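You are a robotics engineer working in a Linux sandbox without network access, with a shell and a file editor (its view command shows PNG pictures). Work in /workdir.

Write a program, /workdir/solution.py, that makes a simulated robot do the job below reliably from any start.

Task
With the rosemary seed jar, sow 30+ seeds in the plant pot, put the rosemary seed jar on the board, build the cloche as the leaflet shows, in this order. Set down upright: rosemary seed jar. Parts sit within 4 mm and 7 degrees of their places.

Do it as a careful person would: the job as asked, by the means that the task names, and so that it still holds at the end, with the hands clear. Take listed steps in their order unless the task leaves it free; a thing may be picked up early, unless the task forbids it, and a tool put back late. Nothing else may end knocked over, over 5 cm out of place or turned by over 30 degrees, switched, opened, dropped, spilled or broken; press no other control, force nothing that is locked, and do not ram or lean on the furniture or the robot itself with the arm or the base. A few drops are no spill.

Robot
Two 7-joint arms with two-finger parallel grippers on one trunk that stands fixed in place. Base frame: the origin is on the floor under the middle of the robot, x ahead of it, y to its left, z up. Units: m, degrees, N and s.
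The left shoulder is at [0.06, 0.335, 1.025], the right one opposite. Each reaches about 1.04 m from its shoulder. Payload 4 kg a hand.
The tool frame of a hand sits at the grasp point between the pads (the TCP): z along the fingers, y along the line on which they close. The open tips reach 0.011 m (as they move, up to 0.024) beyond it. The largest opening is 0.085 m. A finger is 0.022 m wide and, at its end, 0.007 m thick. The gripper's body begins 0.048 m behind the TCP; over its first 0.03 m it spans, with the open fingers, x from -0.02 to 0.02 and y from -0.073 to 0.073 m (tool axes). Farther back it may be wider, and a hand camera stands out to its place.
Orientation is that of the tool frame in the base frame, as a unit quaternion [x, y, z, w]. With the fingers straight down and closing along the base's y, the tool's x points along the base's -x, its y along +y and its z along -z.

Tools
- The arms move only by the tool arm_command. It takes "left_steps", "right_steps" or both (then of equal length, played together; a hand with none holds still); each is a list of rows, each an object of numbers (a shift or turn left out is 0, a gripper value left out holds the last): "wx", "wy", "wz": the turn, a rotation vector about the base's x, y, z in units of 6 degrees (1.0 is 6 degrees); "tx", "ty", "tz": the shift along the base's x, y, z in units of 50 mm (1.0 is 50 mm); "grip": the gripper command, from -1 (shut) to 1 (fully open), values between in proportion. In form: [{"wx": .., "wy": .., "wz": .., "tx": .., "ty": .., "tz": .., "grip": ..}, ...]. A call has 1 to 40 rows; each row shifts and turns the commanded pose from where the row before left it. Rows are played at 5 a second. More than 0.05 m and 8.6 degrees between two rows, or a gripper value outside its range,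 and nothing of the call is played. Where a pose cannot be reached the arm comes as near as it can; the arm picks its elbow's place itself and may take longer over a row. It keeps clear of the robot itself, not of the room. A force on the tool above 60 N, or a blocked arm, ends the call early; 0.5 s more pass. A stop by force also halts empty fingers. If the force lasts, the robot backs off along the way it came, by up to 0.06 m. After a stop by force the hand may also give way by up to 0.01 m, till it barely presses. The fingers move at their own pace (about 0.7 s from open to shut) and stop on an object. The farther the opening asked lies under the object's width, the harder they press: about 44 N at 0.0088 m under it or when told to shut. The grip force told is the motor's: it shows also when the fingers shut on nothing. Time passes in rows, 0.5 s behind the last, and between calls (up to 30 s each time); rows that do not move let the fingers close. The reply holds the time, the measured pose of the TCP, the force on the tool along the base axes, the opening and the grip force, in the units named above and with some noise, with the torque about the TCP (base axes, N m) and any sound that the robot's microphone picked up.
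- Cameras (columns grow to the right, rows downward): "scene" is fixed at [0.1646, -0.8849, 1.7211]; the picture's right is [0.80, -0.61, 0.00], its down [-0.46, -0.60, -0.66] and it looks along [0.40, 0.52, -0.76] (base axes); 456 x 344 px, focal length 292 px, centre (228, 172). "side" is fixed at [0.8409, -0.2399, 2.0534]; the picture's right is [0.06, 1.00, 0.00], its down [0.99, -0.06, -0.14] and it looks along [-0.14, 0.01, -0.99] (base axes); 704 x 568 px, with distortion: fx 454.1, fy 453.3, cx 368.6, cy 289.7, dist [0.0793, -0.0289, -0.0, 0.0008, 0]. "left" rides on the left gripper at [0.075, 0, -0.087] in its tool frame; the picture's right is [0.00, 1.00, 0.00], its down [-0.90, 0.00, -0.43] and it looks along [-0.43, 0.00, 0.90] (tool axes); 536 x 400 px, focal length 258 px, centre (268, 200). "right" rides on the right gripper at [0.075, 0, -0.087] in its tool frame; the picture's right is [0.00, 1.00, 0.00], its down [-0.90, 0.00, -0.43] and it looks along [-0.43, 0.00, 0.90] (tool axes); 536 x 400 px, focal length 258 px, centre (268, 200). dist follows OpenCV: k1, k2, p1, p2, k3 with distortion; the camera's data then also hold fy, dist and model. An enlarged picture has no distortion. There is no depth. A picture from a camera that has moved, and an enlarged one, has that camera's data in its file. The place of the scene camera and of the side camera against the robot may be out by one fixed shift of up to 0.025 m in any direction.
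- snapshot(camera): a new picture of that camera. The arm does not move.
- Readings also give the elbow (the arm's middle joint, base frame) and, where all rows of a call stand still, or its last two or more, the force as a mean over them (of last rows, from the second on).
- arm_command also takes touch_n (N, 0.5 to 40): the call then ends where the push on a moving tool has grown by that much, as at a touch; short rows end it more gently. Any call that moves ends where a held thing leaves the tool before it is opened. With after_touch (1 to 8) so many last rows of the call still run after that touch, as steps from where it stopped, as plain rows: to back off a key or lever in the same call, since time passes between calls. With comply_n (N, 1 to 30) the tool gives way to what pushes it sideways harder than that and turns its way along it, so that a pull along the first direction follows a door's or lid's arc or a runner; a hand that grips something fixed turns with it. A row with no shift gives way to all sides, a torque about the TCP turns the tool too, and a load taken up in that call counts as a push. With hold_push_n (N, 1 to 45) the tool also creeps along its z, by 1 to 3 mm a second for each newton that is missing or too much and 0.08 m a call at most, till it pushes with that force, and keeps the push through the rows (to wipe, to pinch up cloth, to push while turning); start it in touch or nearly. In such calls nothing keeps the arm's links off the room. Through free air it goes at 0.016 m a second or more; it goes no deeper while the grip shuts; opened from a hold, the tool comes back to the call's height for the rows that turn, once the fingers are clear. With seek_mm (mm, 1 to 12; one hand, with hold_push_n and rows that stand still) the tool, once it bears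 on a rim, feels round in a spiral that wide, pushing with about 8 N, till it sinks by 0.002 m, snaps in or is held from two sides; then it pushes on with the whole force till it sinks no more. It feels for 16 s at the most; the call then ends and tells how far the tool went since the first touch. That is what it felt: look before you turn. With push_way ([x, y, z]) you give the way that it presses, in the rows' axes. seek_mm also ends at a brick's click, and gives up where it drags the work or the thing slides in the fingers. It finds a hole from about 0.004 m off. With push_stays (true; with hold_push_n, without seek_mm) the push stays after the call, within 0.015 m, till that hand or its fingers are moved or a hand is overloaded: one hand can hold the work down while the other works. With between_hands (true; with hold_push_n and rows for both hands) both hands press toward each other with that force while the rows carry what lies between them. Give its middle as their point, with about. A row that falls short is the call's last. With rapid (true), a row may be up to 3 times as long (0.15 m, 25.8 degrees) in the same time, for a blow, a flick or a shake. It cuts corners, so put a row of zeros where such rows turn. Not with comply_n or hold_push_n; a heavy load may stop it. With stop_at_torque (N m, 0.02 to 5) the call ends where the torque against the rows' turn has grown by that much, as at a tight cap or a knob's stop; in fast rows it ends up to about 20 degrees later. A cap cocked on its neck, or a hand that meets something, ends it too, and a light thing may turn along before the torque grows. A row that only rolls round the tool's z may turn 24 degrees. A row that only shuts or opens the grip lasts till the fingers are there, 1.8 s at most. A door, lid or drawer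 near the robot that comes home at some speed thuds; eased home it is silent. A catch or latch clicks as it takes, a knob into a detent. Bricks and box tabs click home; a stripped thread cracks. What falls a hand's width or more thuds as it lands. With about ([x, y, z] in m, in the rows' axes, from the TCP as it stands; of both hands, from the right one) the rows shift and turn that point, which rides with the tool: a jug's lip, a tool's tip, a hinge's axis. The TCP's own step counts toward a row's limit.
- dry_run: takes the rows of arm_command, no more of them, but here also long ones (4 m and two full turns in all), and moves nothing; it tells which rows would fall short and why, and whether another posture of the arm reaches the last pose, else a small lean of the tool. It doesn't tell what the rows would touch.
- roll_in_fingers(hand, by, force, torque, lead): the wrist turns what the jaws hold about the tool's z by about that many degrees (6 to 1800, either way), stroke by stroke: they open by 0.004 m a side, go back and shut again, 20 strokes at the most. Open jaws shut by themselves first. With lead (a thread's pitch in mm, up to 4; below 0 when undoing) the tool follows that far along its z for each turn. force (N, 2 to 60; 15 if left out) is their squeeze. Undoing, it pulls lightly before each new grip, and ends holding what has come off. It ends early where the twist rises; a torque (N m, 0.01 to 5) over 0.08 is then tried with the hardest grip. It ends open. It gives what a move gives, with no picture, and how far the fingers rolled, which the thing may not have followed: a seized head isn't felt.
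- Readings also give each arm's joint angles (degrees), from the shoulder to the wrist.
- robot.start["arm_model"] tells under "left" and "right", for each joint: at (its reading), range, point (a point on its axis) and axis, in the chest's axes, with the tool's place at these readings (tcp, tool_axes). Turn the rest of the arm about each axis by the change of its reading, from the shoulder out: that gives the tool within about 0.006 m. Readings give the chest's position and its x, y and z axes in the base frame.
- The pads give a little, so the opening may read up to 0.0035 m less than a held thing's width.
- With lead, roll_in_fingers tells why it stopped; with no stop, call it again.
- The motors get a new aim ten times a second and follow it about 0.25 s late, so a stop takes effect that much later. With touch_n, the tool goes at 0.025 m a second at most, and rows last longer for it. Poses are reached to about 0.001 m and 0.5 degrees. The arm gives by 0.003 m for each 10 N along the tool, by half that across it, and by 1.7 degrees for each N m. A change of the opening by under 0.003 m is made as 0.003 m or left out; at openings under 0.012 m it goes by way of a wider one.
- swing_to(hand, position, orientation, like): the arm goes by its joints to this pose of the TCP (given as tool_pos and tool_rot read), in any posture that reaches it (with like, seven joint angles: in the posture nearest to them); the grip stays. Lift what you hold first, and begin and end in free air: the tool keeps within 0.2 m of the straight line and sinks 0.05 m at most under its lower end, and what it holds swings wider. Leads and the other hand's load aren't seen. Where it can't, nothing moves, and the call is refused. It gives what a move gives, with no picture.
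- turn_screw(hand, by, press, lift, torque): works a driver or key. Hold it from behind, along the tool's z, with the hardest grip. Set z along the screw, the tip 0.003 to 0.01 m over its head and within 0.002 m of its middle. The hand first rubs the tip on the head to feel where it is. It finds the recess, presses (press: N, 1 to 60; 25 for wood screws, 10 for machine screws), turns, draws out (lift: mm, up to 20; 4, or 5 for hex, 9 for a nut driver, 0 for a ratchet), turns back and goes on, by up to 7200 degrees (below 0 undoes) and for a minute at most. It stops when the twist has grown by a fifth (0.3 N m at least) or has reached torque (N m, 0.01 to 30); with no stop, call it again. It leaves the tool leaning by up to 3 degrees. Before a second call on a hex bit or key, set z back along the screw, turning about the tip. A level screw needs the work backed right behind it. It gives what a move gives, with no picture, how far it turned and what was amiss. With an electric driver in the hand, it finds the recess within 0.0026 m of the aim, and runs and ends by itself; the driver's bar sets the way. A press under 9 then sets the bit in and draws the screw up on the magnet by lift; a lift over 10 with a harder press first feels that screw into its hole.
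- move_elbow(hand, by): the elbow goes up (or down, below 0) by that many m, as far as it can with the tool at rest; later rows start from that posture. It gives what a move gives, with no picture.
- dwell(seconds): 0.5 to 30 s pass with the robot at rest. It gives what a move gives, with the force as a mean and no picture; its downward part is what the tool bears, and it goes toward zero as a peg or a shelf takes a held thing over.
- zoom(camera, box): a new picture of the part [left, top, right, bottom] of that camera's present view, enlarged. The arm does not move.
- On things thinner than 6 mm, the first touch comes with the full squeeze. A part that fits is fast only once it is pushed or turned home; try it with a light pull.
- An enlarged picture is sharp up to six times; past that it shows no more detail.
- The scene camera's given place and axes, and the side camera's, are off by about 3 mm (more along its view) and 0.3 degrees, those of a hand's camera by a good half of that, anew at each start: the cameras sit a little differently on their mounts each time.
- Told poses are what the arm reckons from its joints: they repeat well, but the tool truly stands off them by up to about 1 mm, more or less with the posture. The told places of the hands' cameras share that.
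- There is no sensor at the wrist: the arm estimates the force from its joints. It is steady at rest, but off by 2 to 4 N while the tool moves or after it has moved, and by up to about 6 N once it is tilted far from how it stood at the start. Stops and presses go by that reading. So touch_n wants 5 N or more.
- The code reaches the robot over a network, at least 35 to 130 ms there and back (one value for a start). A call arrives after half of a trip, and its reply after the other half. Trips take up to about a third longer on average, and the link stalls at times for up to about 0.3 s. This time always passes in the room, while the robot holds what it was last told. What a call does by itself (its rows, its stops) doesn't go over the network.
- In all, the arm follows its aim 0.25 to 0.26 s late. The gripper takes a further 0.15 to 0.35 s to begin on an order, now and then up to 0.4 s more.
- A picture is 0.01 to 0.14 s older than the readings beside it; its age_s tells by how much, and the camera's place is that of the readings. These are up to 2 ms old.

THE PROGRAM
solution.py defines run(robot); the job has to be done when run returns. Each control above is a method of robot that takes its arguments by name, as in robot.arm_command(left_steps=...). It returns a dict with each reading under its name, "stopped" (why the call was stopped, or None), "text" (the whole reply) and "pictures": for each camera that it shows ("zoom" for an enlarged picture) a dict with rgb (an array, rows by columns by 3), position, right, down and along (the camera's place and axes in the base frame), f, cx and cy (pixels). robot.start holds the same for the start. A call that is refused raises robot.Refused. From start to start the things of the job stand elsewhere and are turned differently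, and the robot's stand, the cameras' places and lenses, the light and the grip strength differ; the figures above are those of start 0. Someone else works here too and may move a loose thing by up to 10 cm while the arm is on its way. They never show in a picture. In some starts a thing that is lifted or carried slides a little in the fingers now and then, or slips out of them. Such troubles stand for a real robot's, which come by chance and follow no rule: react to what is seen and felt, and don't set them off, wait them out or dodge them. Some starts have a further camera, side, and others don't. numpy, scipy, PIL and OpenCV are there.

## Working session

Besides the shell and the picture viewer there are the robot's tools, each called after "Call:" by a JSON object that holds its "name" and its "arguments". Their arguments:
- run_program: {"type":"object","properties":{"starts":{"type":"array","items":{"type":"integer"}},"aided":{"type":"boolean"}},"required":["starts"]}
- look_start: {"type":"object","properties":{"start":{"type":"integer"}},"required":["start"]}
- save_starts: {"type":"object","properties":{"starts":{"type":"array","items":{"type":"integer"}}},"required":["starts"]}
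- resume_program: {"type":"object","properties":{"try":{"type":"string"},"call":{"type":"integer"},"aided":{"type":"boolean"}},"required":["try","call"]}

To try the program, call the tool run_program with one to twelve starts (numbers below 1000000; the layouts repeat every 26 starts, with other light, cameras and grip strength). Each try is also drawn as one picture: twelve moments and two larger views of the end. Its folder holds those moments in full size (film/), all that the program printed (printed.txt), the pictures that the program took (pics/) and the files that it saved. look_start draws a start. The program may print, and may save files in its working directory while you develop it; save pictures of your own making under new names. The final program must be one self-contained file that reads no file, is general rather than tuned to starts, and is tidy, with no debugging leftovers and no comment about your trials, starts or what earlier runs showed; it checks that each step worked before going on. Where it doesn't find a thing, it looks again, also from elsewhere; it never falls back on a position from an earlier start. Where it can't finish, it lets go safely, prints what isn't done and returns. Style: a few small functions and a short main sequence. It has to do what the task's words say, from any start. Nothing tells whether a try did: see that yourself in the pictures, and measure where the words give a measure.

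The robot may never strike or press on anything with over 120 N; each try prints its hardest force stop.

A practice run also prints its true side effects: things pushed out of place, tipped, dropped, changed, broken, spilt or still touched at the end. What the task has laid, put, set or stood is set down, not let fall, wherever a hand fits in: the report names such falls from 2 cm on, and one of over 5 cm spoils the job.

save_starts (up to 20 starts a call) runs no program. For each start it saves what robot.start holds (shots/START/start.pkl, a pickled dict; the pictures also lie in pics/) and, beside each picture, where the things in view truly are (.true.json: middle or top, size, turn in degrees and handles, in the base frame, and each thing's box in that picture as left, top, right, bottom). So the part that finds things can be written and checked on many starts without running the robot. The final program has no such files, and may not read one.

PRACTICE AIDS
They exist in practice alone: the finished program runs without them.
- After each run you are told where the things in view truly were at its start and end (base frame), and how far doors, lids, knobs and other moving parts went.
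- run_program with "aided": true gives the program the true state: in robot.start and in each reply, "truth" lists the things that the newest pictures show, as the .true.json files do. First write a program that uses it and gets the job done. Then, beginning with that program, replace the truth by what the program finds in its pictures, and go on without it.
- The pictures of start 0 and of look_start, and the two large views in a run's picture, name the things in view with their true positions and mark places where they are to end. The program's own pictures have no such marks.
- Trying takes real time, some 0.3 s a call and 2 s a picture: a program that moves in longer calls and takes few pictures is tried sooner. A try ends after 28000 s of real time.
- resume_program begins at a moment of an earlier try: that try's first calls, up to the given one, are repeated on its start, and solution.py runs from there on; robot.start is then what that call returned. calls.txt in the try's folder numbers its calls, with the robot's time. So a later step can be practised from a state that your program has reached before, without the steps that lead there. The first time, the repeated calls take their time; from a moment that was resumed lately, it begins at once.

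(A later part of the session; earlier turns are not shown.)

```bash
cd /workdir; cat solution.py | sed -n 1,420p
```

```text
"""Sow rosemary from its jar, put the jar on the board and build the cloche."""
import itertools
from collections import namedtuple
from contextlib import suppress

import cv2
import numpy as np
from scipy.ndimage import gaussian_filter, map_coordinates
from scipy.spatial.transform import Rotation as Rot

X, Y, Z = np.eye(3)
MAT, BOARD, JAR_ALOFT, HIGH = 0.803, 0.808, 1.012, 1.16
SOCKET_RADIUS, SOCKET_TOP, DISH_FLOOR, POT_SEAT, PLUG_SEAT = 0.0585, 0.031, 0.007, 0.027, 0.174
RODS, ROD_LENGTH, ROD_OFFSET, HOLDER_FLOOR, HOLDER_TOP = ('stake', 'thermometer'), 0.115, 0.0452, 0.004, 0.029
SEEDS_WANTED, SEED_AREA = 30, 0.8e-6
POT_PACE = 0.005  # per row; any faster, and the squeezed pot may lose soil

# Each thing as a stack of upright cylinders: radius and top above its foot.
SHAPES = {
    'dish': [(0.084, 0.022), (0.044, 0.037)],
    'pot': [(0.051, 0.085)],
    'jar': [(0.020, 0.086)],
    'dome': [(0.076, 0.125), (0.062, 0.148), (0.042, 0.160), (0.020, 0.186)],
    'plug': [(0.019, 0.025)],
    'stake': [(0.012, 0.115)],
    'thermometer': [(0.010, 0.115)],
}

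# How each thing is held: the point of its axis `height` above its foot lies on the pads, `reach` beyond the TCP.
# The fingers come at `opening`, are told to go to `squeeze` and have lost the thing under `empty`.
Grip = namedtuple('Grip', 'height reach leans roll opening squeeze empty standoff')
GRIPS = {
    'jar': Grip(0.040, 0.0, (70,), 180, 0.085, 0.034, 0.036, 0.09),
    'fallen jar': Grip(0.020, 0.006, (20, 5), 0, 0.065, 0.034, 0.036, 0.07),
    'pot': Grip(0.044, 0.004, (70,), 180, 0.085, 0.0765, 0.07, 0.11),
    'stake': Grip(0.114, 0.0115, (20, 35), 0, 0.035, 0.0, 0.0015, 0.07),
    'thermometer': Grip(0.114, 0.0115, (20, 35, 50), 0, 0.035, 0.0, 0.008, 0.07),
    'dome': Grip(0.176, 0.011, (20, 32, 45), 0, 0.070, 0.028, 0.033, 0.07),
    'plug': Grip(0.023, 0.015, (15, 28, 40), 0, 0.050, 0.028, 0.033, 0.08),
}
FINGERTIP = (0.007, 0, 0.023)
JAR_WAIST = 0.048  # how far from its foot a fallen jar is taken

# What each thing goes into or onto, and how high above that one's foot its own foot ends.
SEATS = {'jar': ('board', 0.0), 'pot': ('dish', POT_SEAT), 'stake': ('dish', DISH_FLOOR),
         'thermometer': ('dish', DISH_FLOOR), 'dome': ('dish', DISH_FLOOR), 'plug': ('dome', PLUG_SEAT)}


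class Setback(Exception):
    """Something slipped, was shifted or was in the way; the step may be tried again."""


class Trouble(Exception):
    """A step cannot be done."""


def heading(yaw):
    return np.array([np.cos(np.radians(yaw)), np.sin(np.radians(yaw)), 0.0])


def bearing(way):
    return np.degrees(np.arctan2(way[..., 1], way[..., 0]))


def at_height(p, z):
    return np.array([p[0], p[1], z])


def apart(a, b):
    return float(np.hypot(a[0] - b[0], a[1] - b[1]))


def attitude(yaw, lean, roll=0.0):
    """Fingers `lean` degrees ahead of straight down; roll 0 has the camera below, 180 on top."""
    return Rot.from_euler('ZYZ', [yaw, 180 - lean, roll], degrees=True)


# ---------------------------------------------------------------- the arms

# A held thing, with its foot and its axis in the tool frame.
Load = namedtuple('Load', 'name foot axis')


def hand_balls(opening):
    """The hand as balls in its tool frame: x, y, z and radius."""
    pad, tip, knuckle = opening / 2 + 0.004, 0.024 - 1.8 * opening ** 2, 0.047 + 0.13 * opening
    finger = [(0.007, pad, tip - 0.005, 0.006), (-0.007, pad, tip - 0.005, 0.006), (0, pad, tip - 0.022, 0.011),
              (0, pad + 0.001, tip - 0.04, 0.016), (0, 0.030 + 0.33 * opening, -0.050, 0.020),
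              (0, knuckle, -0.080, 0.020), (0.060, 0.022, -0.156, 0.028)]
    body = [(0.082, 0, -0.100, 0.024), (-0.038, 0, -0.104, 0.025), (0, 0, -0.072, 0.025), (0, 0, -0.115, 0.040)]
    wrist = [(0, 0, z, 0.046) for z in np.arange(-0.15, -0.32, -0.04)]
    return np.vstack([finger, np.array(finger) * [1, -1, 1, 1], body, wrist])


class Arm:
    """One arm: its readings, its moves, what it holds and a model of its joints."""

    def __init__(self, robot, hand):
        self.robot, self.hand, self.reply = robot, hand, robot.start
        self.side = 1 if hand == 'left' else -1
        model = robot.start['arm_model'][hand]
        axes, chest = np.array(robot.start['chest axes']), np.array(robot.start['chest position'])
        self.zero, self.limits = np.radians(model['at']), np.radians(model['range'])
        self.points = np.vstack([model['point'], model['tcp']]) @ axes + chest
        self.axes = np.array(model['axis']) @ axes
        self.axes /= np.linalg.norm(self.axes, axis=1, keepdims=True)
        self.tool = Rot.from_matrix((np.array(model['tool_axes']) @ axes).T).as_matrix()
        self.aim = self.pos, self.rot
        self.camera, self.load, self.taken_as = Camera(self), None, None

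    def read(self, name):
        return np.array(self.reply[f'{self.hand}_{name}'])

    @property
    def pos(self):
        return self.read('tool_pos')

    @property
    def rot(self):
        return Rot.from_quat(self.read('tool_rot'))

    @property
    def joints(self):
        return np.radians(self.read('joint angles'))

    @property
    def foot(self):
        """Where the foot of the held thing is."""
        return self.pos + self.rot.apply(self.load.foot)

    def hold(self, name, foot, axis):
        self.load = Load(name, *self.rot.inv().apply([foot - self.pos, axis]))

    def chain(self, q):
        """Joint points with the TCP, joint axes and tool rotation, for many postures at once."""
        turn, shift = np.tile(np.eye(3), (len(q), 1, 1)), np.zeros((len(q), 3))
        points, axes = [], []
        for i in range(7):
            points.append(turn @ self.points[i] + shift)
            axes.append(turn @ self.axes[i])
            turn = turn @ Rot.from_rotvec(np.outer(q[:, i] - self.zero[i], self.axes[i])).as_matrix()
            shift = points[-1] - turn @ self.points[i]
        points.append(turn @ self.points[7] + shift)
        return np.stack(points, 1), np.stack(axes, 1), turn @ self.tool

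    def solve(self, q, pos, rot, rounds):
        """Least joint motion from q toward the poses; gives the postures and how far they miss."""
        for _ in range(rounds):
            points, axes, tool = self.chain(q)
            twist = Rot.from_matrix(rot.as_matrix() @ tool.transpose(0, 2, 1)).as_rotvec()
            miss = np.hstack([pos - points[:, 7], twist])
            jac = np.concatenate([np.cross(axes, points[:, 7:] - points[:, :7]), axes], 2)
            step = (jac @ np.linalg.solve(jac.transpose(0, 2, 1) @ jac + 2e-4 * np.eye(6), miss[..., None]))[..., 0]
            step /= np.maximum(1, np.abs(step).max(1, keepdims=True) / 0.4)
            q = np.clip(q + step, *self.limits.T)
        return q, np.linalg.norm(miss * [1, 1, 1, 0.2, 0.2, 0.2], axis=1)

    def balls(self, q, hand):
        """Centres and radii of balls that cover the hand and the arm."""
        points, _, tool = self.chain(q)
        forearm = points[:, 3:4] + np.linspace(0, 1, 7)[:, None] * (points[:, 5:6] - points[:, 3:4])
        centres = np.hstack([points[:, 7:] + hand[:, :3] @ tool.transpose(0, 2, 1), forearm])
        return centres, np.r_[hand[:, 3], [0.06] * 7]

    def send(self, rows, **options):
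        """Plays rows; where the tool is stopped or falls short, the robot aims at where it is, and so does this arm."""
        for first in range(0, len(rows), 40):
            self.reply = self.robot.arm_command(**{self.hand + '_steps': rows[first:first + 40]}, **options)
            if self.reply['stopped']:
                break
        off = np.linalg.norm(self.pos - self.aim[0]) > 0.005 or (self.rot * self.aim[1].inv()).magnitude() > 0.035
        if off or self.reply['stopped']:
            self.aim = self.pos, self.rot
        return self.reply['stopped']

    def move(self, pos, rot=None, step=0.03, turn=6.0, **options):
        """A straight line to a pose, eased in and out; gives the reason if the call was stopped."""
        rot = self.aim[1] if rot is None else rot
        step = min(step, POT_PACE) if self.load and self.load.name == 'pot' else step
        shift, twist = pos - self.aim[0], (rot * self.aim[1].inv()).as_rotvec(degrees=True)
        time = np.linspace(0, 1, 2 + int(1.5 * max(np.linalg.norm(shift) / step, np.linalg.norm(twist) / turn)))
        rows = np.outer(np.diff(time ** 2 * (3 - 2 * time)), np.r_[shift / 0.05, twist / 6])
        self.aim = pos, rot
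        return self.send([dict(zip(('tx', 'ty', 'tz', 'wx', 'wy', 'wz'), row)) for row in rows.tolist()], **options)

    def shift(self, by, **options):
        return self.move(self.aim[0] + by, **options)

    def grip(self, opening):
        self.send([{'grip': float(np.clip(opening / 0.0425 - 1, -1, 1))}])

    def wait(self, seconds):
        self.reply = self.robot.dwell(seconds=seconds)

    def swing(self, pos, rot, posture):
        try:
            self.reply = self.robot.swing_to(hand=self.hand, position=pos.tolist(), orientation=rot.as_quat().tolist(),
                                             like=np.degrees(posture).tolist())
        except self.robot.Refused as refusal:
            raise Setback(f'the arm cannot swing there ({refusal})')
        self.aim = self.pos, self.rot


# ---------------------------------------------------------------- choosing a way

Leg = namedtuple('Leg', 'paths cylinders opening')


def clearance(centres, radii, cylinders):
    """Each ball's gap to the nearest of the cylinders (x, y, radius, top) or to the table."""
    sideways = np.linalg.norm(centres[..., None, :2] - cylinders[:, :2], axis=-1) - cylinders[:, 2]
    above = centres[..., None, 2] - cylinders[:, 3]
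    gaps = np.hypot(np.maximum(sideways, 0), np.maximum(above, 0)).min(-1)
    return np.minimum(gaps, centres[..., 2] - BOARD + 0.02) - radii


def posture_costs(arm, q, miss, leg):
    """Costs for lack of room, of joint travel, of bend in elbow and wrist, and of reach; 10 is too much."""
    def lack(value, wanted):
        return 10 * np.maximum(0, 1 - value / wanted) ** 3
    spare = np.degrees(np.minimum(q - arm.limits[:, 0], arm.limits[:, 1] - q)).min(1)
    gaps = clearance(*arm.balls(q, hand_balls(leg.opening)), leg.cylinders)
    elbow, wrist = np.degrees([q[:, 3], np.abs(q[:, 5])])
    return np.array([(0.7 * lack(gaps, 0.03) + lack(gaps, 0.006)).sum(1), lack(spare, 30),
                     2 * lack(elbow, 55), 0.6 * lack(wrist, 40), (miss / 0.003) ** 2])


def path_cost(arm, q, paths, leg):
    """Plays equally long paths from the postures q; gives the cost of each and the last postures."""
    points, _, tool = arm.chain(q)
    pos, rot, costs = points[:, 7], Rot.from_matrix(tool), []
    for poses in zip(*paths):
        shift = np.array([p for p, _ in poses]) - pos
        twist = (Rot.concatenate([r for _, r in poses]) * rot.inv()).as_rotvec()
        count = int(1 + max(np.abs(shift).max() / 0.04, np.abs(twist).max() / 0.2))
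        for _ in range(count):
            pos, rot = pos + shift / count, Rot.from_rotvec(twist / count) * rot
            q, miss = arm.solve(q, pos, rot, 3)
            costs.append(posture_costs(arm, q, miss, leg))
    return (np.max(costs, 0) + np.mean(costs, 0)).sum(0), q


def first_postures(arm, pos, rot):
    """Distinct elbow-up postures that reach a pose."""
    toward = bearing(pos - 0.31 * rot.apply(Z) - arm.points[1])
    seeds = np.radians([(swivel - toward, 25, swivel, 90, a, b, c) for swivel in (-35, 0, 35)
                        for a in (-110, 0, 110) for b in (-60, 60) for c in (-140, -30, 60, 150)])
    q, miss = arm.solve(seeds, pos, rot, 30)
    kept = []
    for posture in q[(miss < 0.001) & (arm.chain(q)[0][:, 3, 2] > 1.2)]:
        if all(np.abs(posture - other).max() > 0.5 for other in kept):
            kept.append(posture)
    return kept


def best_way(arm, legs, swing):
    """Cheapest path of the first leg that also leaves a way through the later legs.

    A leg has alternative paths, the cylinders to keep clear of and the fingers' opening.
    Gives the cost, the posture to begin in and the path.
    """
    starts = [(q, path) for path in legs[0].paths for q in (first_postures(arm, *path[0]) if swing else [arm.joints])]
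    if not starts:
        return np.inf, None, None
    q, origin = np.array([posture for posture, _ in starts]), np.arange(len(starts))
    on_the_way = [posture_costs(arm, q + share * (arm.joints - q), np.zeros(len(q)), legs[0])[0]
                  for share in np.arange(0, 1, 0.1)]
    effort = 0.05 * np.abs(q - arm.joints).max(1) + swing * np.max(on_the_way, 0)
    cost, q = path_cost(arm, q, [path for _, path in starts], legs[0])
    cost += effort
    for leg in legs[1:]:
        kept = np.argsort(cost)[:20]
        repeated = np.repeat(kept, len(leg.paths))
        more, q = path_cost(arm, q[repeated], leg.paths * len(kept), leg)
        cost, origin = cost[repeated] + more, origin[repeated]
    best = np.argmin(cost)
    return (cost[best], *starts[origin[best]])


# ---------------------------------------------------------------- what things look like

def ring(radius, height, count=32, arc=180, thick=0.0):
    """Outline points of a level circle as rows of place, tangent and the radius of the wire."""
    a = np.radians(arc) * ((np.arange(count) + 0.5) / count * 2 - 1)
    cos, sin, one = np.cos(a), np.sin(a), np.ones(count)
    return np.c_[radius * cos, radius * sin, height * one, -sin, cos, 0 * one, thick * one]


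def line(start, end, count=8, thick=0.0):
    way, share = np.subtract(end, start), (np.arange(count) + 0.5) / count
    return np.c_[start + np.outer(share, way), np.tile(way / np.linalg.norm(way), (count, 1)), thick * np.ones(count)]


def flanks(low, high, radii, count=8):
    """The two sides of an upright cylinder or cone."""
    return np.vstack([line(low * Z, high * Z, count, side * np.linspace(*radii, count)) for side in (1, -1)])


def frame(half_x, half_y, height, counts):
    corners = [(x * half_x, y * half_y, height) for x, y in ((1, -1), (1, 1), (-1, 1), (-1, -1), (1, -1))]
    return np.vstack([line(a, b, count) for a, b, count in zip(corners, corners[1:], 2 * counts)])


def shifted(parts, by):
    return np.vstack(parts) + np.r_[by, 0, 0, 0, 0]


def laid(outline):
    """The jar's outline on its side, with its foot toward x and its waist over the origin."""
    turn = Rot.from_rotvec(-90 * Y, degrees=True)
    return np.c_[turn.apply(outline[:, :3]) + (JAR_WAIST, 0, 0.02), turn.apply(outline[:, 3:6]), outline[:, 6]]


def mirrored(start, end, count, by):
    return np.vstack([line(start, end, count), line(np.multiply(start, by), np.multiply(end, by), count)])


# Outline points, patches (colour and points), the weight of each, and whether the look's x turns to the camera.
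# Each row of `least` is enough to accept it: a share of the outline, a share of the first patch, which glare may wash
# out, and the second patch's lead over the third.
Look = namedtuple('Look', 'outline patches weights least round')


def look_of(least, outline, patches=(), is_round=True):
    return Look(np.vstack(outline), [(colour, points[:, :3]) for colour, _, points in patches],
                np.array([1] + [weight for _, weight, _ in patches]), np.atleast_2d(least), is_round)


def tinted(colour, weight, inside, outside):
    return [(colour, weight, np.vstack(inside)), (colour, -weight, outside)]


PADS = [mirrored(start, end, count, (1, -1, 1)) for start, end, count in (
    ((0.011, 0.0441, 0.0082), (0.011, 0.0494, 0.0082), 6), ((0.011, 0.0441, -0.0255), (0.011, 0.0494, -0.0255), 6),
    ((0.011, 0.0442, -0.024), (0.011, 0.0442, 0.008), 10), ((0.011, 0.0493, -0.024), (0.011, 0.0493, 0.008), 10),
    ((0.006, 0.0429, 0.0118), (-0.007, 0.0429, 0.0118), 10), ((-0.0108, 0.0429, -0.024), (-0.0108, 0.0429, 0.006), 16))]
ROUND_SOCKET = [ring(0.008, 0, 24), ring(0.0044, 0, 16)]
SLOT = [frame(0.0077, 0.012, 0, (8, 6)), frame(0.0022, 0.0068, 0, (8, 4))]
POT_RIM = [ring(0.0476, 0.0819, 64, thick=0.002)]
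DARK_RIM = tinted('dark', 0.7, ring(0.0476, 0.082), ring(0.0508, 0.083))
SOIL = [('soil', 0.5, np.vstack([ring(0.012, 0.075, 8), ring(0.025, 0.075, 16)]))]
DISH_RIM = np.vstack([ring(0.0837, 0.0219, 48), ring(0.0789, 0.0219, 48)])
LOOKS = {
    'pads': look_of(0.3, PADS, is_round=False),
    'board': look_of(0.3, [frame(0.28, 0.1, 0, (20, 48))], is_round=False),
    'dish': look_of([(0.42, 0.3), (0.54, 0)], [DISH_RIM, ring(0.0837, 0, 12, 70)],
                    tinted('blue', 0.3, ring(0.072, 0.015, 16), ring(0.105, 0.01, 12))),
    'dish under glass': look_of(0.2, [DISH_RIM[np.abs(DISH_RIM[:, 0]) < 0.045]]),
    'sockets': look_of(0.3, [shifted(ROUND_SOCKET, (SOCKET_RADIUS, 0, SOCKET_TOP)),
                             shifted(SLOT, (-SOCKET_RADIUS, 0, SOCKET_TOP))], is_round=False),
    'stake hole': look_of(0.3, [frame(0.0028, 0.0067, 0, (8, 4))], is_round=False),
    'thermometer hole': look_of(0.4, [ring(0.0034, 0, 16)]),
    'stake socket': look_of(0.3, SLOT, is_round=False),
    'thermometer socket': look_of(0.3, ROUND_SOCKET + [flanks(-0.02, 0, (0.008, 0.008), 4)]),
    'pot': look_of([(0.45, 0.6), (0.65, 0.4)], POT_RIM, SOIL + DARK_RIM, is_round=False),
    'jar': look_of([(0.4, 0.5), (0.58, 0)],
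                   [ring(0.0152, 0.070, 40, thick=0.0017), ring(0.0152, 0.070, 24, thick=-0.0017),
                    flanks(0.004, 0.056, (0.0201, 0.0201))],
                   tinted('green', 0.3, ring(0.0152, 0.071, 16), ring(0.024, 0.071, 8))),
    'fallen jar': look_of((0.27, 0.3),
                          [laid(ring(0.0152, 0.070, 12, thick=0.0017)), laid(ring(0.0195, 0.001, 12)),
                           laid(flanks(0.004, 0.056, (0.0201, 0.0201), 14))],
                          [('wire', 0.4, laid(ring(0.0152, 0.070, 8, 90)))]
                          + tinted('tint', 0.6, shifted([frame(0.018, 0.011, 0.02, (1, 3))], 0.02 * X),
                                   shifted([frame(0.05, 0.032, 0.02, (2, 4))], 0.012 * X)), is_round=False),
    'dome': look_of([(0.35, 0.3), (0.5, 0)],
                    [ring(0.0189, 0.186), ring(0.0132, 0.186, 24), flanks(0.16, 0.184, (0.0188, 0.0188), 6),
                     ring(0.0733, 0.0027, 24, thick=0.0017), ring(0.0733, 0.0027, 24, thick=-0.0017)],
                    tinted('green', 0.3, [ring(0.016, 0.186, 12), ring(0.018, 0.176, 6, 50)], ring(0.035, 0.18, 12))),
    'plug': look_of([(0.35, 0.3), (0.56, 0)],
                    [ring(0.0177, 0.025), flanks(0.014, 0.024, (0.0188, 0.0188), 4), ring(0.0188, 0.0128, 12, 60)],
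                    tinted('yellow', 0.3, [ring(0.015, 0.025, 12), ring(0.018, 0.019, 6, 50)], ring(0.034, 0.02, 12))),
    'holder': look_of(0.35, [frame(0.0198, 0.07, 0.029, (24, 12)), shifted([ring(0.0034, 0.029, 10)], ROD_OFFSET * Y),
                             shifted([frame(0.0028, 0.0067, 0.029, (4, 2))], -ROD_OFFSET * Y)], is_round=False),
    'stake': look_of(0.38, [frame(0.0015, 0.009, 0.115, (8, 4))] + [
        mirrored((0.0015, y, 0.085), (0.0015, y, 0.113), 4, (-1, 1, 1)) for y in (0.009, -0.009)], is_round=False),
    'thermometer': look_of([(0.46, 0.5), (0.6, 0)], [ring(0.0058, 0.115, 20), flanks(0.095, 0.114, (0.0068, 0.0068))],
                           tinted('red', 0.3, [ring(0.004, 0.115, 4), ring(0.0068, 0.111, 6, 60)],
                                  ring(0.012, 0.115, 12))),
    'held pot': look_of(0.5, POT_RIM, DARK_RIM, is_round=False),
    'held stake': look_of(0.45, [mirrored((0.0015, 0.006, 0.0005), (0.0015, 0.006, 0.025), 10, (-1, 1, 1)),
                                 line((-0.0012, 0.006, 0), (0.0012, 0.006, 0), 10)],
                          tinted('tan', 0.3, line((0, 0.006, 0.0004), (0, 0.006, 0.004)),
                                 line((0, 0.006, -0.0004), (0, 0.006, -0.004))), is_round=False),
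    'held thermometer': look_of(0.3, [mirrored((0, 0.0007, 0.0002), (0, 0.0024, 0.004), 10, (1, -1, 1)),
                                      flanks(0.005, 0.064, (0.0025, 0.0025), 12), ring(0.0006, 0.0003, 4, 60),
                                      ring(0.0069, 0.0719, 12, 60), flanks(0.074, 0.09, (0.0069, 0.0069), 4)]),
}
LOOKS.update({'held ' + name: LOOKS[name]._replace(least=np.array([[0.28]])) for name in ('jar', 'dome', 'plug')})
LOOKS['holder from near'] = LOOKS['holder']._replace(least=np.array([[0.25]]))
LOOKS['jar from afar'] = LOOKS['jar']._replace(least=np.array([[0.57]]))
LOOKS['fallen jar from afar'] = LOOKS['fallen jar']._replace(least=np.array([[0.42, 0.6, 0.08]]))

# Hue with its tolerance in degrees, and the saturation that counts in full.
COLOURS = {'blue': (200, 35, 0.2), 'green': (150, 55, 0.22), 'yellow': (51, 22, 0.5), 'red': (2, 14, 0.45),
           'tan': (35, 20, 0.5)}


# ---------------------------------------------------------------- pictures

def ramp(value, low, high):
    return np.clip((value - low) / (high - low), 0, 1)


class View:
    """A picture with its camera, and its maps of edges and colours."""

    def __init__(self, picture, eye, turn=Rot.identity()):
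        self.rgb, self.eye, self.f = picture['rgb'].astype(np.float32), eye, picture['f']
        self.axes = turn.apply([picture['right'], picture['down'], picture['along']])
        self.centre = np.array([picture['cx'], picture['cy']]) - 0.5
        self.maps = {}

    def local(self, points):
        return (points - self.eye) @ self.axes.T

    def pixels(self, local):
        return self.centre + self.f * local[..., :2] / np.maximum(local[..., 2:], 0.01)

    def edges(self):
```

View /workdir/runs/059_start151/film.png

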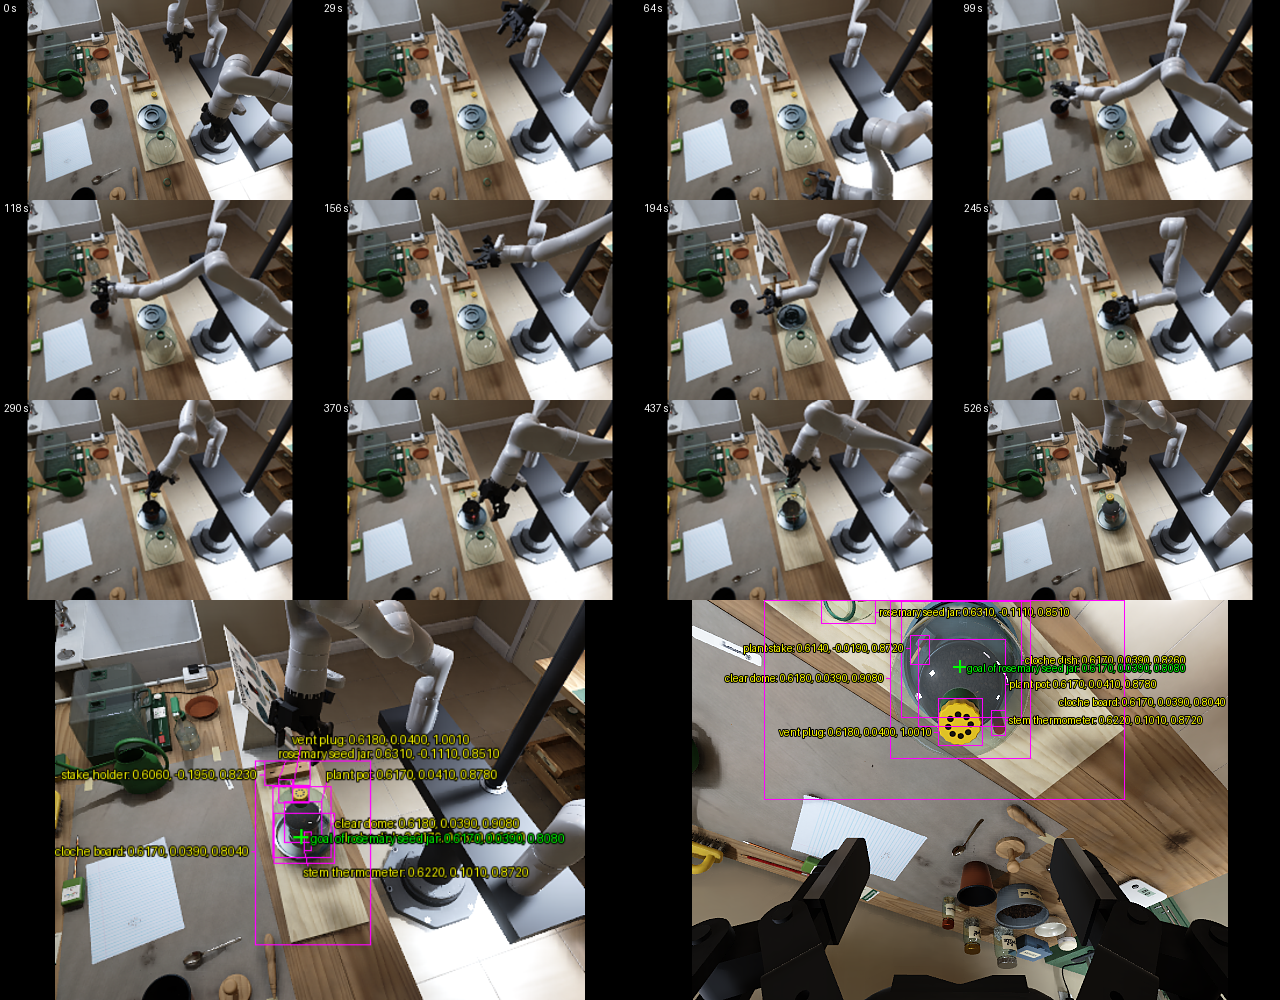

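```bash
cd /workdir; sed -n 420,850p solution.py
```

```text
    def edges(self):
        """Edge direction as a doubled angle; its length is near 1 on the crest of any clear edge."""
        smooth = cv2.GaussianBlur(np.sqrt(self.rgb), (0, 0), 1.0)
        dx, dy = (cv2.Scharr(smooth, -1, *order) / 32 for order in ((1, 0), (0, 1)))
        xx, yy, xy = (dx * dx).sum(2), (dy * dy).sum(2), (dx * dy).sum(2)
        floor = 0.02 + 3 * np.percentile(xx + yy, 30)
        return ((xx - yy + 2j * xy) / (cv2.dilate(xx + yy, np.ones((3, 3))) + floor)).astype(np.complex64)

    def soil(self):
        """Where the picture is dark and crumbly."""
        grey = np.sqrt(self.rgb).mean(2)
        crumbs = np.abs(gaussian_filter(grey, 1.5) - gaussian_filter(grey, 4))
        return ramp(gaussian_filter(crumbs, 4), 0.1, 0.2) * ramp(gaussian_filter(grey, 4), 9, 7.5)

    def redness(self):
        return self.rgb[..., 0] - self.rgb[..., 1]

    def grey(self):
        return self.rgb.mean(2)

    def dark(self):
        """Where the picture is dark but for thin glints."""
        return ramp(cv2.morphologyEx(self.grey(), cv2.MORPH_OPEN, np.ones((11, 11))), 80, 50)

    def wire(self):
        """Where the picture has thin dark lines."""
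        return ramp(self.grey() / (cv2.morphologyEx(self.grey(), cv2.MORPH_CLOSE, np.ones((31, 31))) + 1), 0.6, 0.3)

    def tint(self):
        """How much greener than red the picture is, as it is through the jar's glass."""
        return ramp(-cv2.blur(self.redness(), (5, 5)) / (cv2.blur(self.grey(), (5, 5)) + 5), -0.5, 0.2)

    def colour(self, name):
        hue, saturation, value = cv2.split(cv2.cvtColor(cv2.blur(self.rgb, (3, 3)) / 255, cv2.COLOR_RGB2HSV))
        wanted, tolerance, full = COLOURS[name]
        return (ramp(np.abs((hue - wanted + 180) % 360 - 180), tolerance, tolerance / 2)
                * ramp(saturation, 0.6 * full, full) * ramp(value, 0.04, 0.1))

    def layer(self, name, blur):
        if (name, blur) not in self.maps:
            if blur:
                made = gaussian_filter(self.layer(name, 0), blur) * (np.sqrt(1 + blur) if name == 'edges' else 1)
            else:
                made = self.colour(name) if name in COLOURS else getattr(self, name)()
            self.maps[name, blur] = made
        return self.maps[name, blur]

    def sample(self, name, local, blur=0):
        at = self.pixels(local)
        return map_coordinates(self.layer(name, blur), [at[..., 1], at[..., 0]], order=int(blur < 2))


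def turns(poses):
    """The rotations of poses, each given as foot, tilt as a level rotation vector, yaw, and squash along x."""
    return (Rot.from_rotvec(poses[..., 3:6] * [1, 1, 0], degrees=True)
            * Rot.from_rotvec(poses[..., 3:6] * Z, degrees=True))


def placing(view, look, poses):
    """For each pose, the look's axes and its foot in the camera's frame."""
    if look.round:
        poses = np.c_[poses[:, :5], bearing(view.eye - poses[:, :3]), poses[:, 6]]
    axes = view.axes @ turns(poses).as_matrix() * (1 - poses[:, None, 6:] * X)
    return axes.transpose(0, 2, 1), view.local(poses[:, None, :3])


def outline_at(view, look, axes, feet):
    """The outline's points in the camera's frame, and their normals in the picture as complex numbers."""
    points, wire = look.outline[:, :3] @ axes + feet, look.outline[:, 6:]
    normals = np.cross(points, look.outline[:, 3:6] @ axes)
    square = (normals ** 2).sum(-1, keepdims=True)
    return (points + normals * wire / np.sqrt(np.maximum(square - wire ** 2, 1e-5)),
            normals[..., 0] + 1j * normals[..., 1] + 1e-12)


def match(view, look, poses, blur=0):
    """For each pose, the share of the outline that lies on edges and of each patch that has its colour."""
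    axes, feet = placing(view, look, poses)
    points, normals = outline_at(view, look, axes, feet)
    shares = [(view.sample('edges', points, blur) * normals.conj() / normals).real]
    shares += [view.sample(colour, spots @ axes + feet, blur) for colour, spots in look.patches]
    return np.column_stack([share.mean(1) for share in shares])


def fit(view, look, pose, reach, gain=0.0):
    """The best pose near a guess, or None where the look isn't there: a grid search, then differential evolution.

    Each row of reach is the largest change of the pose in one way. The guess stays unless it is beaten by `gain`.
    """
    size = np.linalg.norm(look.outline[:, :3], axis=1).max()
    spans, step = np.linalg.norm(reach * np.r_[1, 1, 1, np.radians([size] * 3), size], axis=1), 0.001
    while np.prod(2 * np.ceil(spans / step) + 1) > 20000:
        step *= 1.2
    counts = np.ceil(spans / step)
    tries = np.array(list(itertools.product(*[np.arange(-n, n + 1) / n for n in counts])))
    blur, random = 0.1 * step * view.f / max(0.1, view.local(pose[:3])[2]), np.random.default_rng(0)
    for shrink in 0.85 ** np.arange(30):
        scores = match(view, look, pose + tries @ reach, min(2, int(blur * shrink))) @ look.weights
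        order = np.argsort(0.02 * (tries ** 2).sum(1) - scores)
        elite = tries[order[:80]]
        a, b, c = random.choice(elite, (3, 800))
        tries = np.vstack([elite, a + 0.6 * (b - c) + 0.3 * shrink * random.normal(size=a.shape) / counts]).clip(-1, 1)
    poses = np.array([pose, pose + elite[0] @ reach])
    shares = match(view, look, poses)
    best = np.argmax(shares @ look.weights + (gain, 0))
    evidence = np.r_[shares[best, :2], -np.diff(shares[best, 2:4])]
    return poses[best] if (evidence[:look.least.shape[1]] >= look.least).all(1).any() else None


def ways(level=0.0, up=0.0, yaw=0.0, tilt=0.0, pivot=0.0, squash=0.0):
    """The reach of a fit along the base's axes; it tilts about a point `pivot` above the foot."""
    sizes = np.array([level, level, up, tilt, tilt, yaw, squash])
    reach = np.diag(sizes)
    reach[3, 1], reach[4, 0] = np.radians(tilt) * pivot, -np.radians(tilt) * pivot
    return reach[sizes > 0]


class Camera:
    """A hand's camera; the pads in its first picture tell where on the hand it really sits."""

    def __init__(self, arm):
        self.arm, self.first, self.to_tool = arm, arm.robot.start['pictures'][arm.hand], arm.rot.inv()
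        self.size = np.array(self.first['rgb'].shape[1::-1])
        told = self.to_tool.apply(self.first['position'] - arm.pos)
        pads = fit(View(self.first, told, self.to_tool), LOOKS['pads'], np.zeros(7), ways(0.006, 0.008))
        self.mount = told if pads is None else told - pads[:3]

    @property
    def eye(self):
        return self.arm.pos + self.arm.rot.apply(self.mount)

    def enlarge(self, low, high):
        reply = self.arm.robot.zoom(camera=self.arm.hand, box=np.r_[low, high].astype(int).tolist())
        return View(reply['pictures']['zoom'], self.eye)

    def whole(self):
        """The whole view, put together from its four quarters enlarged."""
        half = self.size // 2
        rows = [[self.enlarge(half * (x, y), half * (x + 1, y + 1)) for x in (0, 1)] for y in (0, 1)]
        view = rows[0][0]
        view.rgb = np.vstack([np.hstack([tile.rgb for tile in row]) for row in rows])
        return view

    def close_up(self, look, poses):
        """A picture that holds the look at all these poses, and the part of the look that is in view."""
        lens = View(self.first, self.eye, self.arm.rot * self.to_tool)
        points = outline_at(lens, look, *placing(lens, look, poses))[0]
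        at = lens.pixels(points)
        inside = ((at[0] > 0) & (at[0] < self.size)).all(1)
        if inside.mean() < 0.3:
            return None, None
        at = at[:, inside].reshape(-1, 2).clip(0, self.size)
        least = max(1 / 6, lens.f * 0.08 / np.median(points[..., 2]) / self.size[1])
        box = self.size * np.clip((1.15 * np.ptp(at, axis=0) / self.size).max(), least, 1)
        low = ((at.min(0) + at.max(0) - box) / 2).clip(0, self.size - box)
        return self.enlarge(low, low + box), look._replace(outline=look.outline[inside])

    def measure(self, name, foot, reach, yaw=0.0, axis=Z, squash=0.0, gain=0.0):
        """The pose of a look near a guess, or None where it isn't there."""
        guess = np.r_[foot, Rot.align_vectors([axis], [Z])[0].as_rotvec(degrees=True)[:2], yaw, squash]
        view, look = self.close_up(LOOKS[name], guess + np.vstack([0 * guess, reach, -reach]))
        return view and fit(view, look, guess, reach, gain)


# ---------------------------------------------------------------- the bench and the ways over it

class Bench:
    """The arms, and where the foot of each thing was last seen and how it was turned."""

    def __init__(self, robot):
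        self.arms = [Arm(robot, 'left'), Arm(robot, 'right')]
        self.at, self.yaw, self.blind = {}, {}, []

    def other(self, arm):
        return self.arms[arm is self.arms[0]]

    def cylinders(self, *left_out):
        """What the arms keep clear of: the things, the robot's trunk and the leaflet's side of the table."""
        rows = [(*p[:2], radius, p[2] + top) for name, p in self.at.items() if name not in left_out
                for radius, top in SHAPES.get(name, [])]
        rows += [(0, 0, 0.05, 2.0)] + [(0.06, y, 0.12, 0.89) for y in (-0.35, -0.12, 0.12, 0.35)]
        if 'holder' in self.at:
            along, across = heading(self.yaw['holder'] + 90), heading(self.yaw['holder'])
            rows += [(*(self.at['holder'] + u * along + v * across)[:2], 0.012, self.at['holder'][2] + HOLDER_TOP)
                     for u in np.linspace(-0.061, 0.061, 8) for v in (-0.01, 0.01)]
        if 'board' in self.at:
            x, y = self.at['board'][:2]
            rows += [(x + dx, y - dy, 0.05, 1.07) for dx in (-0.06, 0, 0.06) for dy in np.arange(0.356, 0.7, 0.1)]
        return np.array(rows)

    def height_over(self, name, start, end):
        """Lowest height of a thing's foot that clears all that stands between two places."""
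        cylinders = self.cylinders(name)
        line = np.linspace(start[:2], end[:2], 40)
        gaps = np.linalg.norm(line[:, None] - cylinders[:, :2], axis=-1).min(0) - cylinders[:, 2]
        height = cylinders[gaps < SHAPES[name][0][0] + 0.02, 3].max(initial=BOARD) + (0.03 if name in RODS else 0.015)
        return max(height, JAR_ALOFT) if name == 'jar' else height

    def outward(self, name):
        """From the dish's middle toward a rod's socket."""
        return heading(self.yaw['dish']) * (1 if name == 'thermometer' else -1)

    def seat(self, name):
        """Where a part's foot is to end."""
        base, height = SEATS[name]
        return self.at[base] + height * Z + (SOCKET_RADIUS * self.outward(name) if name in RODS else 0)

    def free_spots(self):
        """The places on the board with most room around them."""
        cylinders, yaw = self.cylinders('jar'), self.yaw['board']
        spots = np.array([self.at['board'] + u * heading(yaw) + v * heading(yaw + 90)
                          for u in np.arange(-0.24, 0.245, 0.015) for v in np.arange(-0.06, 0.065, 0.02)])
        room = (np.linalg.norm(spots[:, None, :2] - cylinders[:, :2], axis=-1) - cylinders[:, 2]).min(1)
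        return spots[room > 0.75 * room.max()]


def tcp_for(name, foot, rot):
    return foot + GRIPS[name].height * Z - rot.apply(GRIPS[name].reach * Z)


def leaving(pos, rot, back):
    """From a pose back along the fingers, then up."""
    away = pos - back * rot.apply(Z)
    return [(pos, rot), (away, rot), (at_height(away, max(away[2] + 0.01, HIGH)), rot)]


def yaws_for(name, slot=0.0):
    """The fingers are in line with the flat stake's slot, and nearly so for the thermometer, which is to turn little.

    A hand that lies low comes from the robot's side only.
    """
    if name in RODS:
        return slot % 180 - 90 + np.array([0] if name == 'stake' else [-24, -12, 0, 12, 24])
    return range(-60, 61, 12) if GRIPS[name].roll else range(-96, 97, 12)


def fetch_leg(bench, name, lean):
    """From high up to a stand-off, on to the grasp, and up with the thing; not from where it was lost from sight."""
    grip, foot, paths = GRIPS[name], bench.at[name], []
    lifted = at_height(foot, bench.height_over(name, foot, bench.seat(name)))
    yaws = yaws_for(name, bench.yaw['holder'])
    failed = [yaw for place, yaw in bench.blind if apart(place, foot) < 0.01]
    for yaw in [yaw for yaw in yaws if all(abs(yaw - other) > 18 for other in failed)] or yaws:
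        rot = attitude(yaw, lean, grip.roll)
        paths.append(leaving(tcp_for(name, foot, rot), rot, grip.standoff)[::-1] + [(tcp_for(name, lifted, rot), rot)])
    return Leg(paths, bench.cylinders(name), grip.opening)


def place_leg(bench, name, lean):
    """Across to above the seat, down, and away; the pot must not hide a rod's socket from the camera."""
    grip, paths = GRIPS[name], []
    seats = bench.free_spots() if name == 'jar' else [bench.seat(name)]
    yaws = yaws_for(name, bench.yaw['dish'])
    if name in RODS:
        yaws = [yaw for yaw in yaws if heading(yaw) @ bench.outward(name) < 0.1]
    for yaw, seat in itertools.product(yaws, seats):
        rot, above = attitude(yaw, lean, grip.roll), at_height(seat, bench.height_over(name, bench.at[name], seat))
        paths.append([(tcp_for(name, above, rot), rot)] + leaving(tcp_for(name, seat, rot), rot, 0.07))
    return Leg(paths, bench.cylinders(name, *['pot'] * (name in RODS)), grip.opening)


def pour_leg(bench):
    """The jar's mouth stays over the pot's middle and sinks while the hand rolls, and back."""
    grip, paths = GRIPS['jar'], []
    mouth = attitude(0, grip.leans[0], 180).inv().apply((0.086 - grip.height) * Z)
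    for yaw, way in itertools.product(yaws_for('jar'), (1, -1)):
        path = []
        for roll in np.linspace(0, 160, 11):
            rot = attitude(yaw, np.interp(roll, (0, 90, 160), (grip.leans[0], 76, 93)), 180 + way * roll)
            height = np.interp(roll, (0, 90, 125, 150), (JAR_ALOFT + 0.086 - MAT, 0.175, 0.147, 0.137))
            path.append((bench.at['pot'] + height * Z - rot.apply(mouth), rot))
        paths.append(path + path[-2::-1])
    return Leg(paths, bench.cylinders('jar', 'pot'), 0.04)


def righting_leg(bench, lean):
    """Down to the fallen jar and up; then the hand leans over till the jar is upright, and sets it where it stood."""
    name, home, paths = 'fallen jar', bench.at['jar'], []
    yaw = bench.yaw[name] % 360 - 180
    rot = attitude(yaw, -lean, 180)
    grasp = tcp_for(name, bench.at[name], rot)
    for last in [last + turn for last in yaws_for('jar') for turn in (-360, 0, 360) if abs(last + turn - yaw) < 200]:
        turning = [(grasp + share * (home - grasp) + (0.07 + 0.1 * share) * Z,
                    attitude(yaw + share * (last - yaw), 90 * share - lean, 180)) for share in np.linspace(0, 1, 7)]
        upright = turning[-1][1]
        paths.append([(grasp + 0.12 * Z, rot), (grasp, rot), *turning,
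                      *leaving(home + JAR_WAIST * Z, upright, 0.08)])
    return Leg(paths, bench.cylinders('jar'), GRIPS[name].opening)


def plans_for(bench, name):
    """The legs that take a thing to its seat, for each lean of the hand."""
    for lean in GRIPS[name].leans:
        pouring = [pour_leg(bench)] if name == 'jar' else []
        yield [fetch_leg(bench, name, lean), *pouring, place_leg(bench, name, lean)]


def pose_plan(bench, pos, rot):
    return [Leg([[(np.array(pos), rot)]], bench.cylinders(), 0.085)]


def rise(arm):
    if arm.pos[2] < HIGH - 0.02:
        arm.move(at_height(arm.pos, HIGH))


def park(bench, arm):
    """Out of the way at its own side, with its camera on the board."""
    spot = (0.32, 0.56 * arm.side, 1.25)
    if np.linalg.norm(arm.pos - spot) > 0.02:
        _, posture, path = best_way(arm, pose_plan(bench, spot, attitude(-50 * arm.side, 58, 180)), swing=True)
        arm.swing(*path[0], posture)


def begin(bench, plans):
    """Swings an arm to the start of the first easy plan, or else of the easiest; the other arm parks."""
    for arm in bench.arms:
        rise(arm)
    options = []
    for rank, legs in enumerate(plans):
        for arm in bench.arms:
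            cost, posture, path = best_way(arm, legs, swing=True)
            options.append((cost + 3 * rank, posture, path, arm))
        cost, posture, path, arm = min(options, key=lambda option: option[0])
        if cost < 5:
            break
    if cost > 200:
        raise Setback('no arm has a clear way')
    park(bench, bench.other(arm))
    arm.swing(*path[0], posture)
    return arm, path


# ---------------------------------------------------------------- finding the things

LOOKOUTS = [(0.45, 0.0), (0.60, 0.0), (0.36, 0.0), (0.50, 0.22), (0.50, -0.22)]
FIRST_HEIGHTS = {'thermometer': BOARD + HOLDER_FLOOR, 'jar': MAT, 'pot': MAT}

# How far from its guess a thing is looked for: level, in height (from near only) and in yaw.
REACHES = {'board': (0.1, 0, 10), 'holder': (0.016, 0.004, 8), 'dish': (0.012, 0, 0), 'thermometer': (0.016, 0, 0),
           'stake': (0.008, 0, 4), 'fallen jar': (0.012, 0.006, 12)}


def locate(bench, arm, name, guess=None, look=None, leeway=1.0):
    """Looks for a thing near a guess, or near where it was last seen, and notes where it is.

    The thermometer may lean, and then its top counts. A pot that has been held may still be a little oval.
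    """
    guess = bench.at[name] if guess is None else guess
    level, up, yaw = leeway * np.array(REACHES.get(name, (0.012, 0.005, 0)))
    near = np.linalg.norm(guess - arm.camera.eye) < 0.36
    tilt, squash = 7 * (name == 'thermometer'), 0.03 * (name == 'pot' and name in bench.yaw)
    pose = arm.camera.measure(look or name, guess, ways(level, up * near, yaw, tilt, ROD_LENGTH, squash),
                              bench.yaw.get(name, 0), squash=squash)
    if pose is None:
        return False
    bench.at[name] = pose[:3] + ROD_LENGTH * at_height(turns(pose).apply(Z), 0)
    if yaw:
        bench.yaw[name] = pose[5]
    if name == 'holder':
        bench.at['stake'] = pose[:3] - ROD_OFFSET * heading(pose[5] + 90) + HOLDER_FLOOR * Z
        bench.at['thermometer'][2] = bench.at['stake'][2]
    return True


def candidates(bench, name):
    """Poses all over the table; a fallen jar lies near where it stood, any way round."""
    height = bench.at[name][2] if name in bench.at else FIRST_HEIGHTS.get(name, BOARD)
    ranges = np.arange(0.42, 1.12, 0.004), np.arange(-0.55, 0.65, 0.004), [height], [0]
    if name == 'fallen jar':
        (x, y, height), span = bench.at['jar'], np.arange(-0.18, 0.18, 0.004)
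        ranges = x + span, y + span, [height], range(0, 360, 12)
    return np.array([(x, y, z, 0, 0, yaw, 0) for x, y, z, yaw in itertools.product(*ranges)])


def search(bench, arm, view, name):
    """Tries the likeliest places of a wide picture in enlarged ones; the dome's neck must not pass for the jar."""
    look, grid = LOOKS[name], candidates(bench, name)
    scores = np.concatenate([match(view, look, part, 2) for part in np.array_split(grid, 20)]) @ look.weights
    for _ in range(4):
        best = grid[np.argmax(scores)]
        if name == 'fallen jar':
            bench.yaw[name] = best[5]
        if locate(bench, arm, name, best[:3], name + ' from afar' * ('jar' in name), 1.7 if name == 'dish' else 1):
            return True
        scores[np.linalg.norm(grid[:, :3] - best[:3], axis=1) < 0.03] = -np.inf
    return False


def find_dish(bench, arm, view):
    """Its sockets confirm it and tell how it is turned; once they may be hidden, they count only if it has moved."""
    before = bench.at.get('dish')
    if not search(bench, arm, view, 'dish'):
        return False
    seen = bench.at.pop('dish')
    if before is not None:
        bench.at['dish'] = before
        if apart(before, seen) < 0.008:
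            return True
    pose = arm.camera.measure('sockets', seen, ways(0.004, 0, 180))
    if pose is not None:
        bench.at['dish'], bench.yaw['dish'] = seen, pose[5]
    return pose is not None


def find(bench, arm, view, name):
    """The dish leads to the board, and the thermometer to the holder with the stake."""
    if name == 'dish':
        return find_dish(bench, arm, view)
    if name == 'board':
        if 'dish' not in bench.yaw:
            return False
        bench.yaw.setdefault('board', bench.yaw['dish'])
        return locate(bench, arm, 'board', bench.at['dish'])
    if name == 'stake':
        if 'board' not in bench.yaw or not search(bench, arm, view, 'thermometer'):
            return False
        across = heading(bench.yaw.setdefault('holder', bench.yaw['board']) + 90)
        return locate(bench, arm, 'holder', bench.at['thermometer'] - ROD_OFFSET * across - HOLDER_FLOOR * Z)
    return search(bench, arm, view, name)


def lookouts(bench, places):
    """Brings an arm to one place above the table after another."""
    for x, y in places:
        with suppress(Setback):
            yield begin(bench, [pose_plan(bench, (x, y, 1.28), attitude(0, 36, 180))])[0]


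def survey(bench, names, optional=(), first=0):
    """Finds things, from as many lookouts as it takes."""
```

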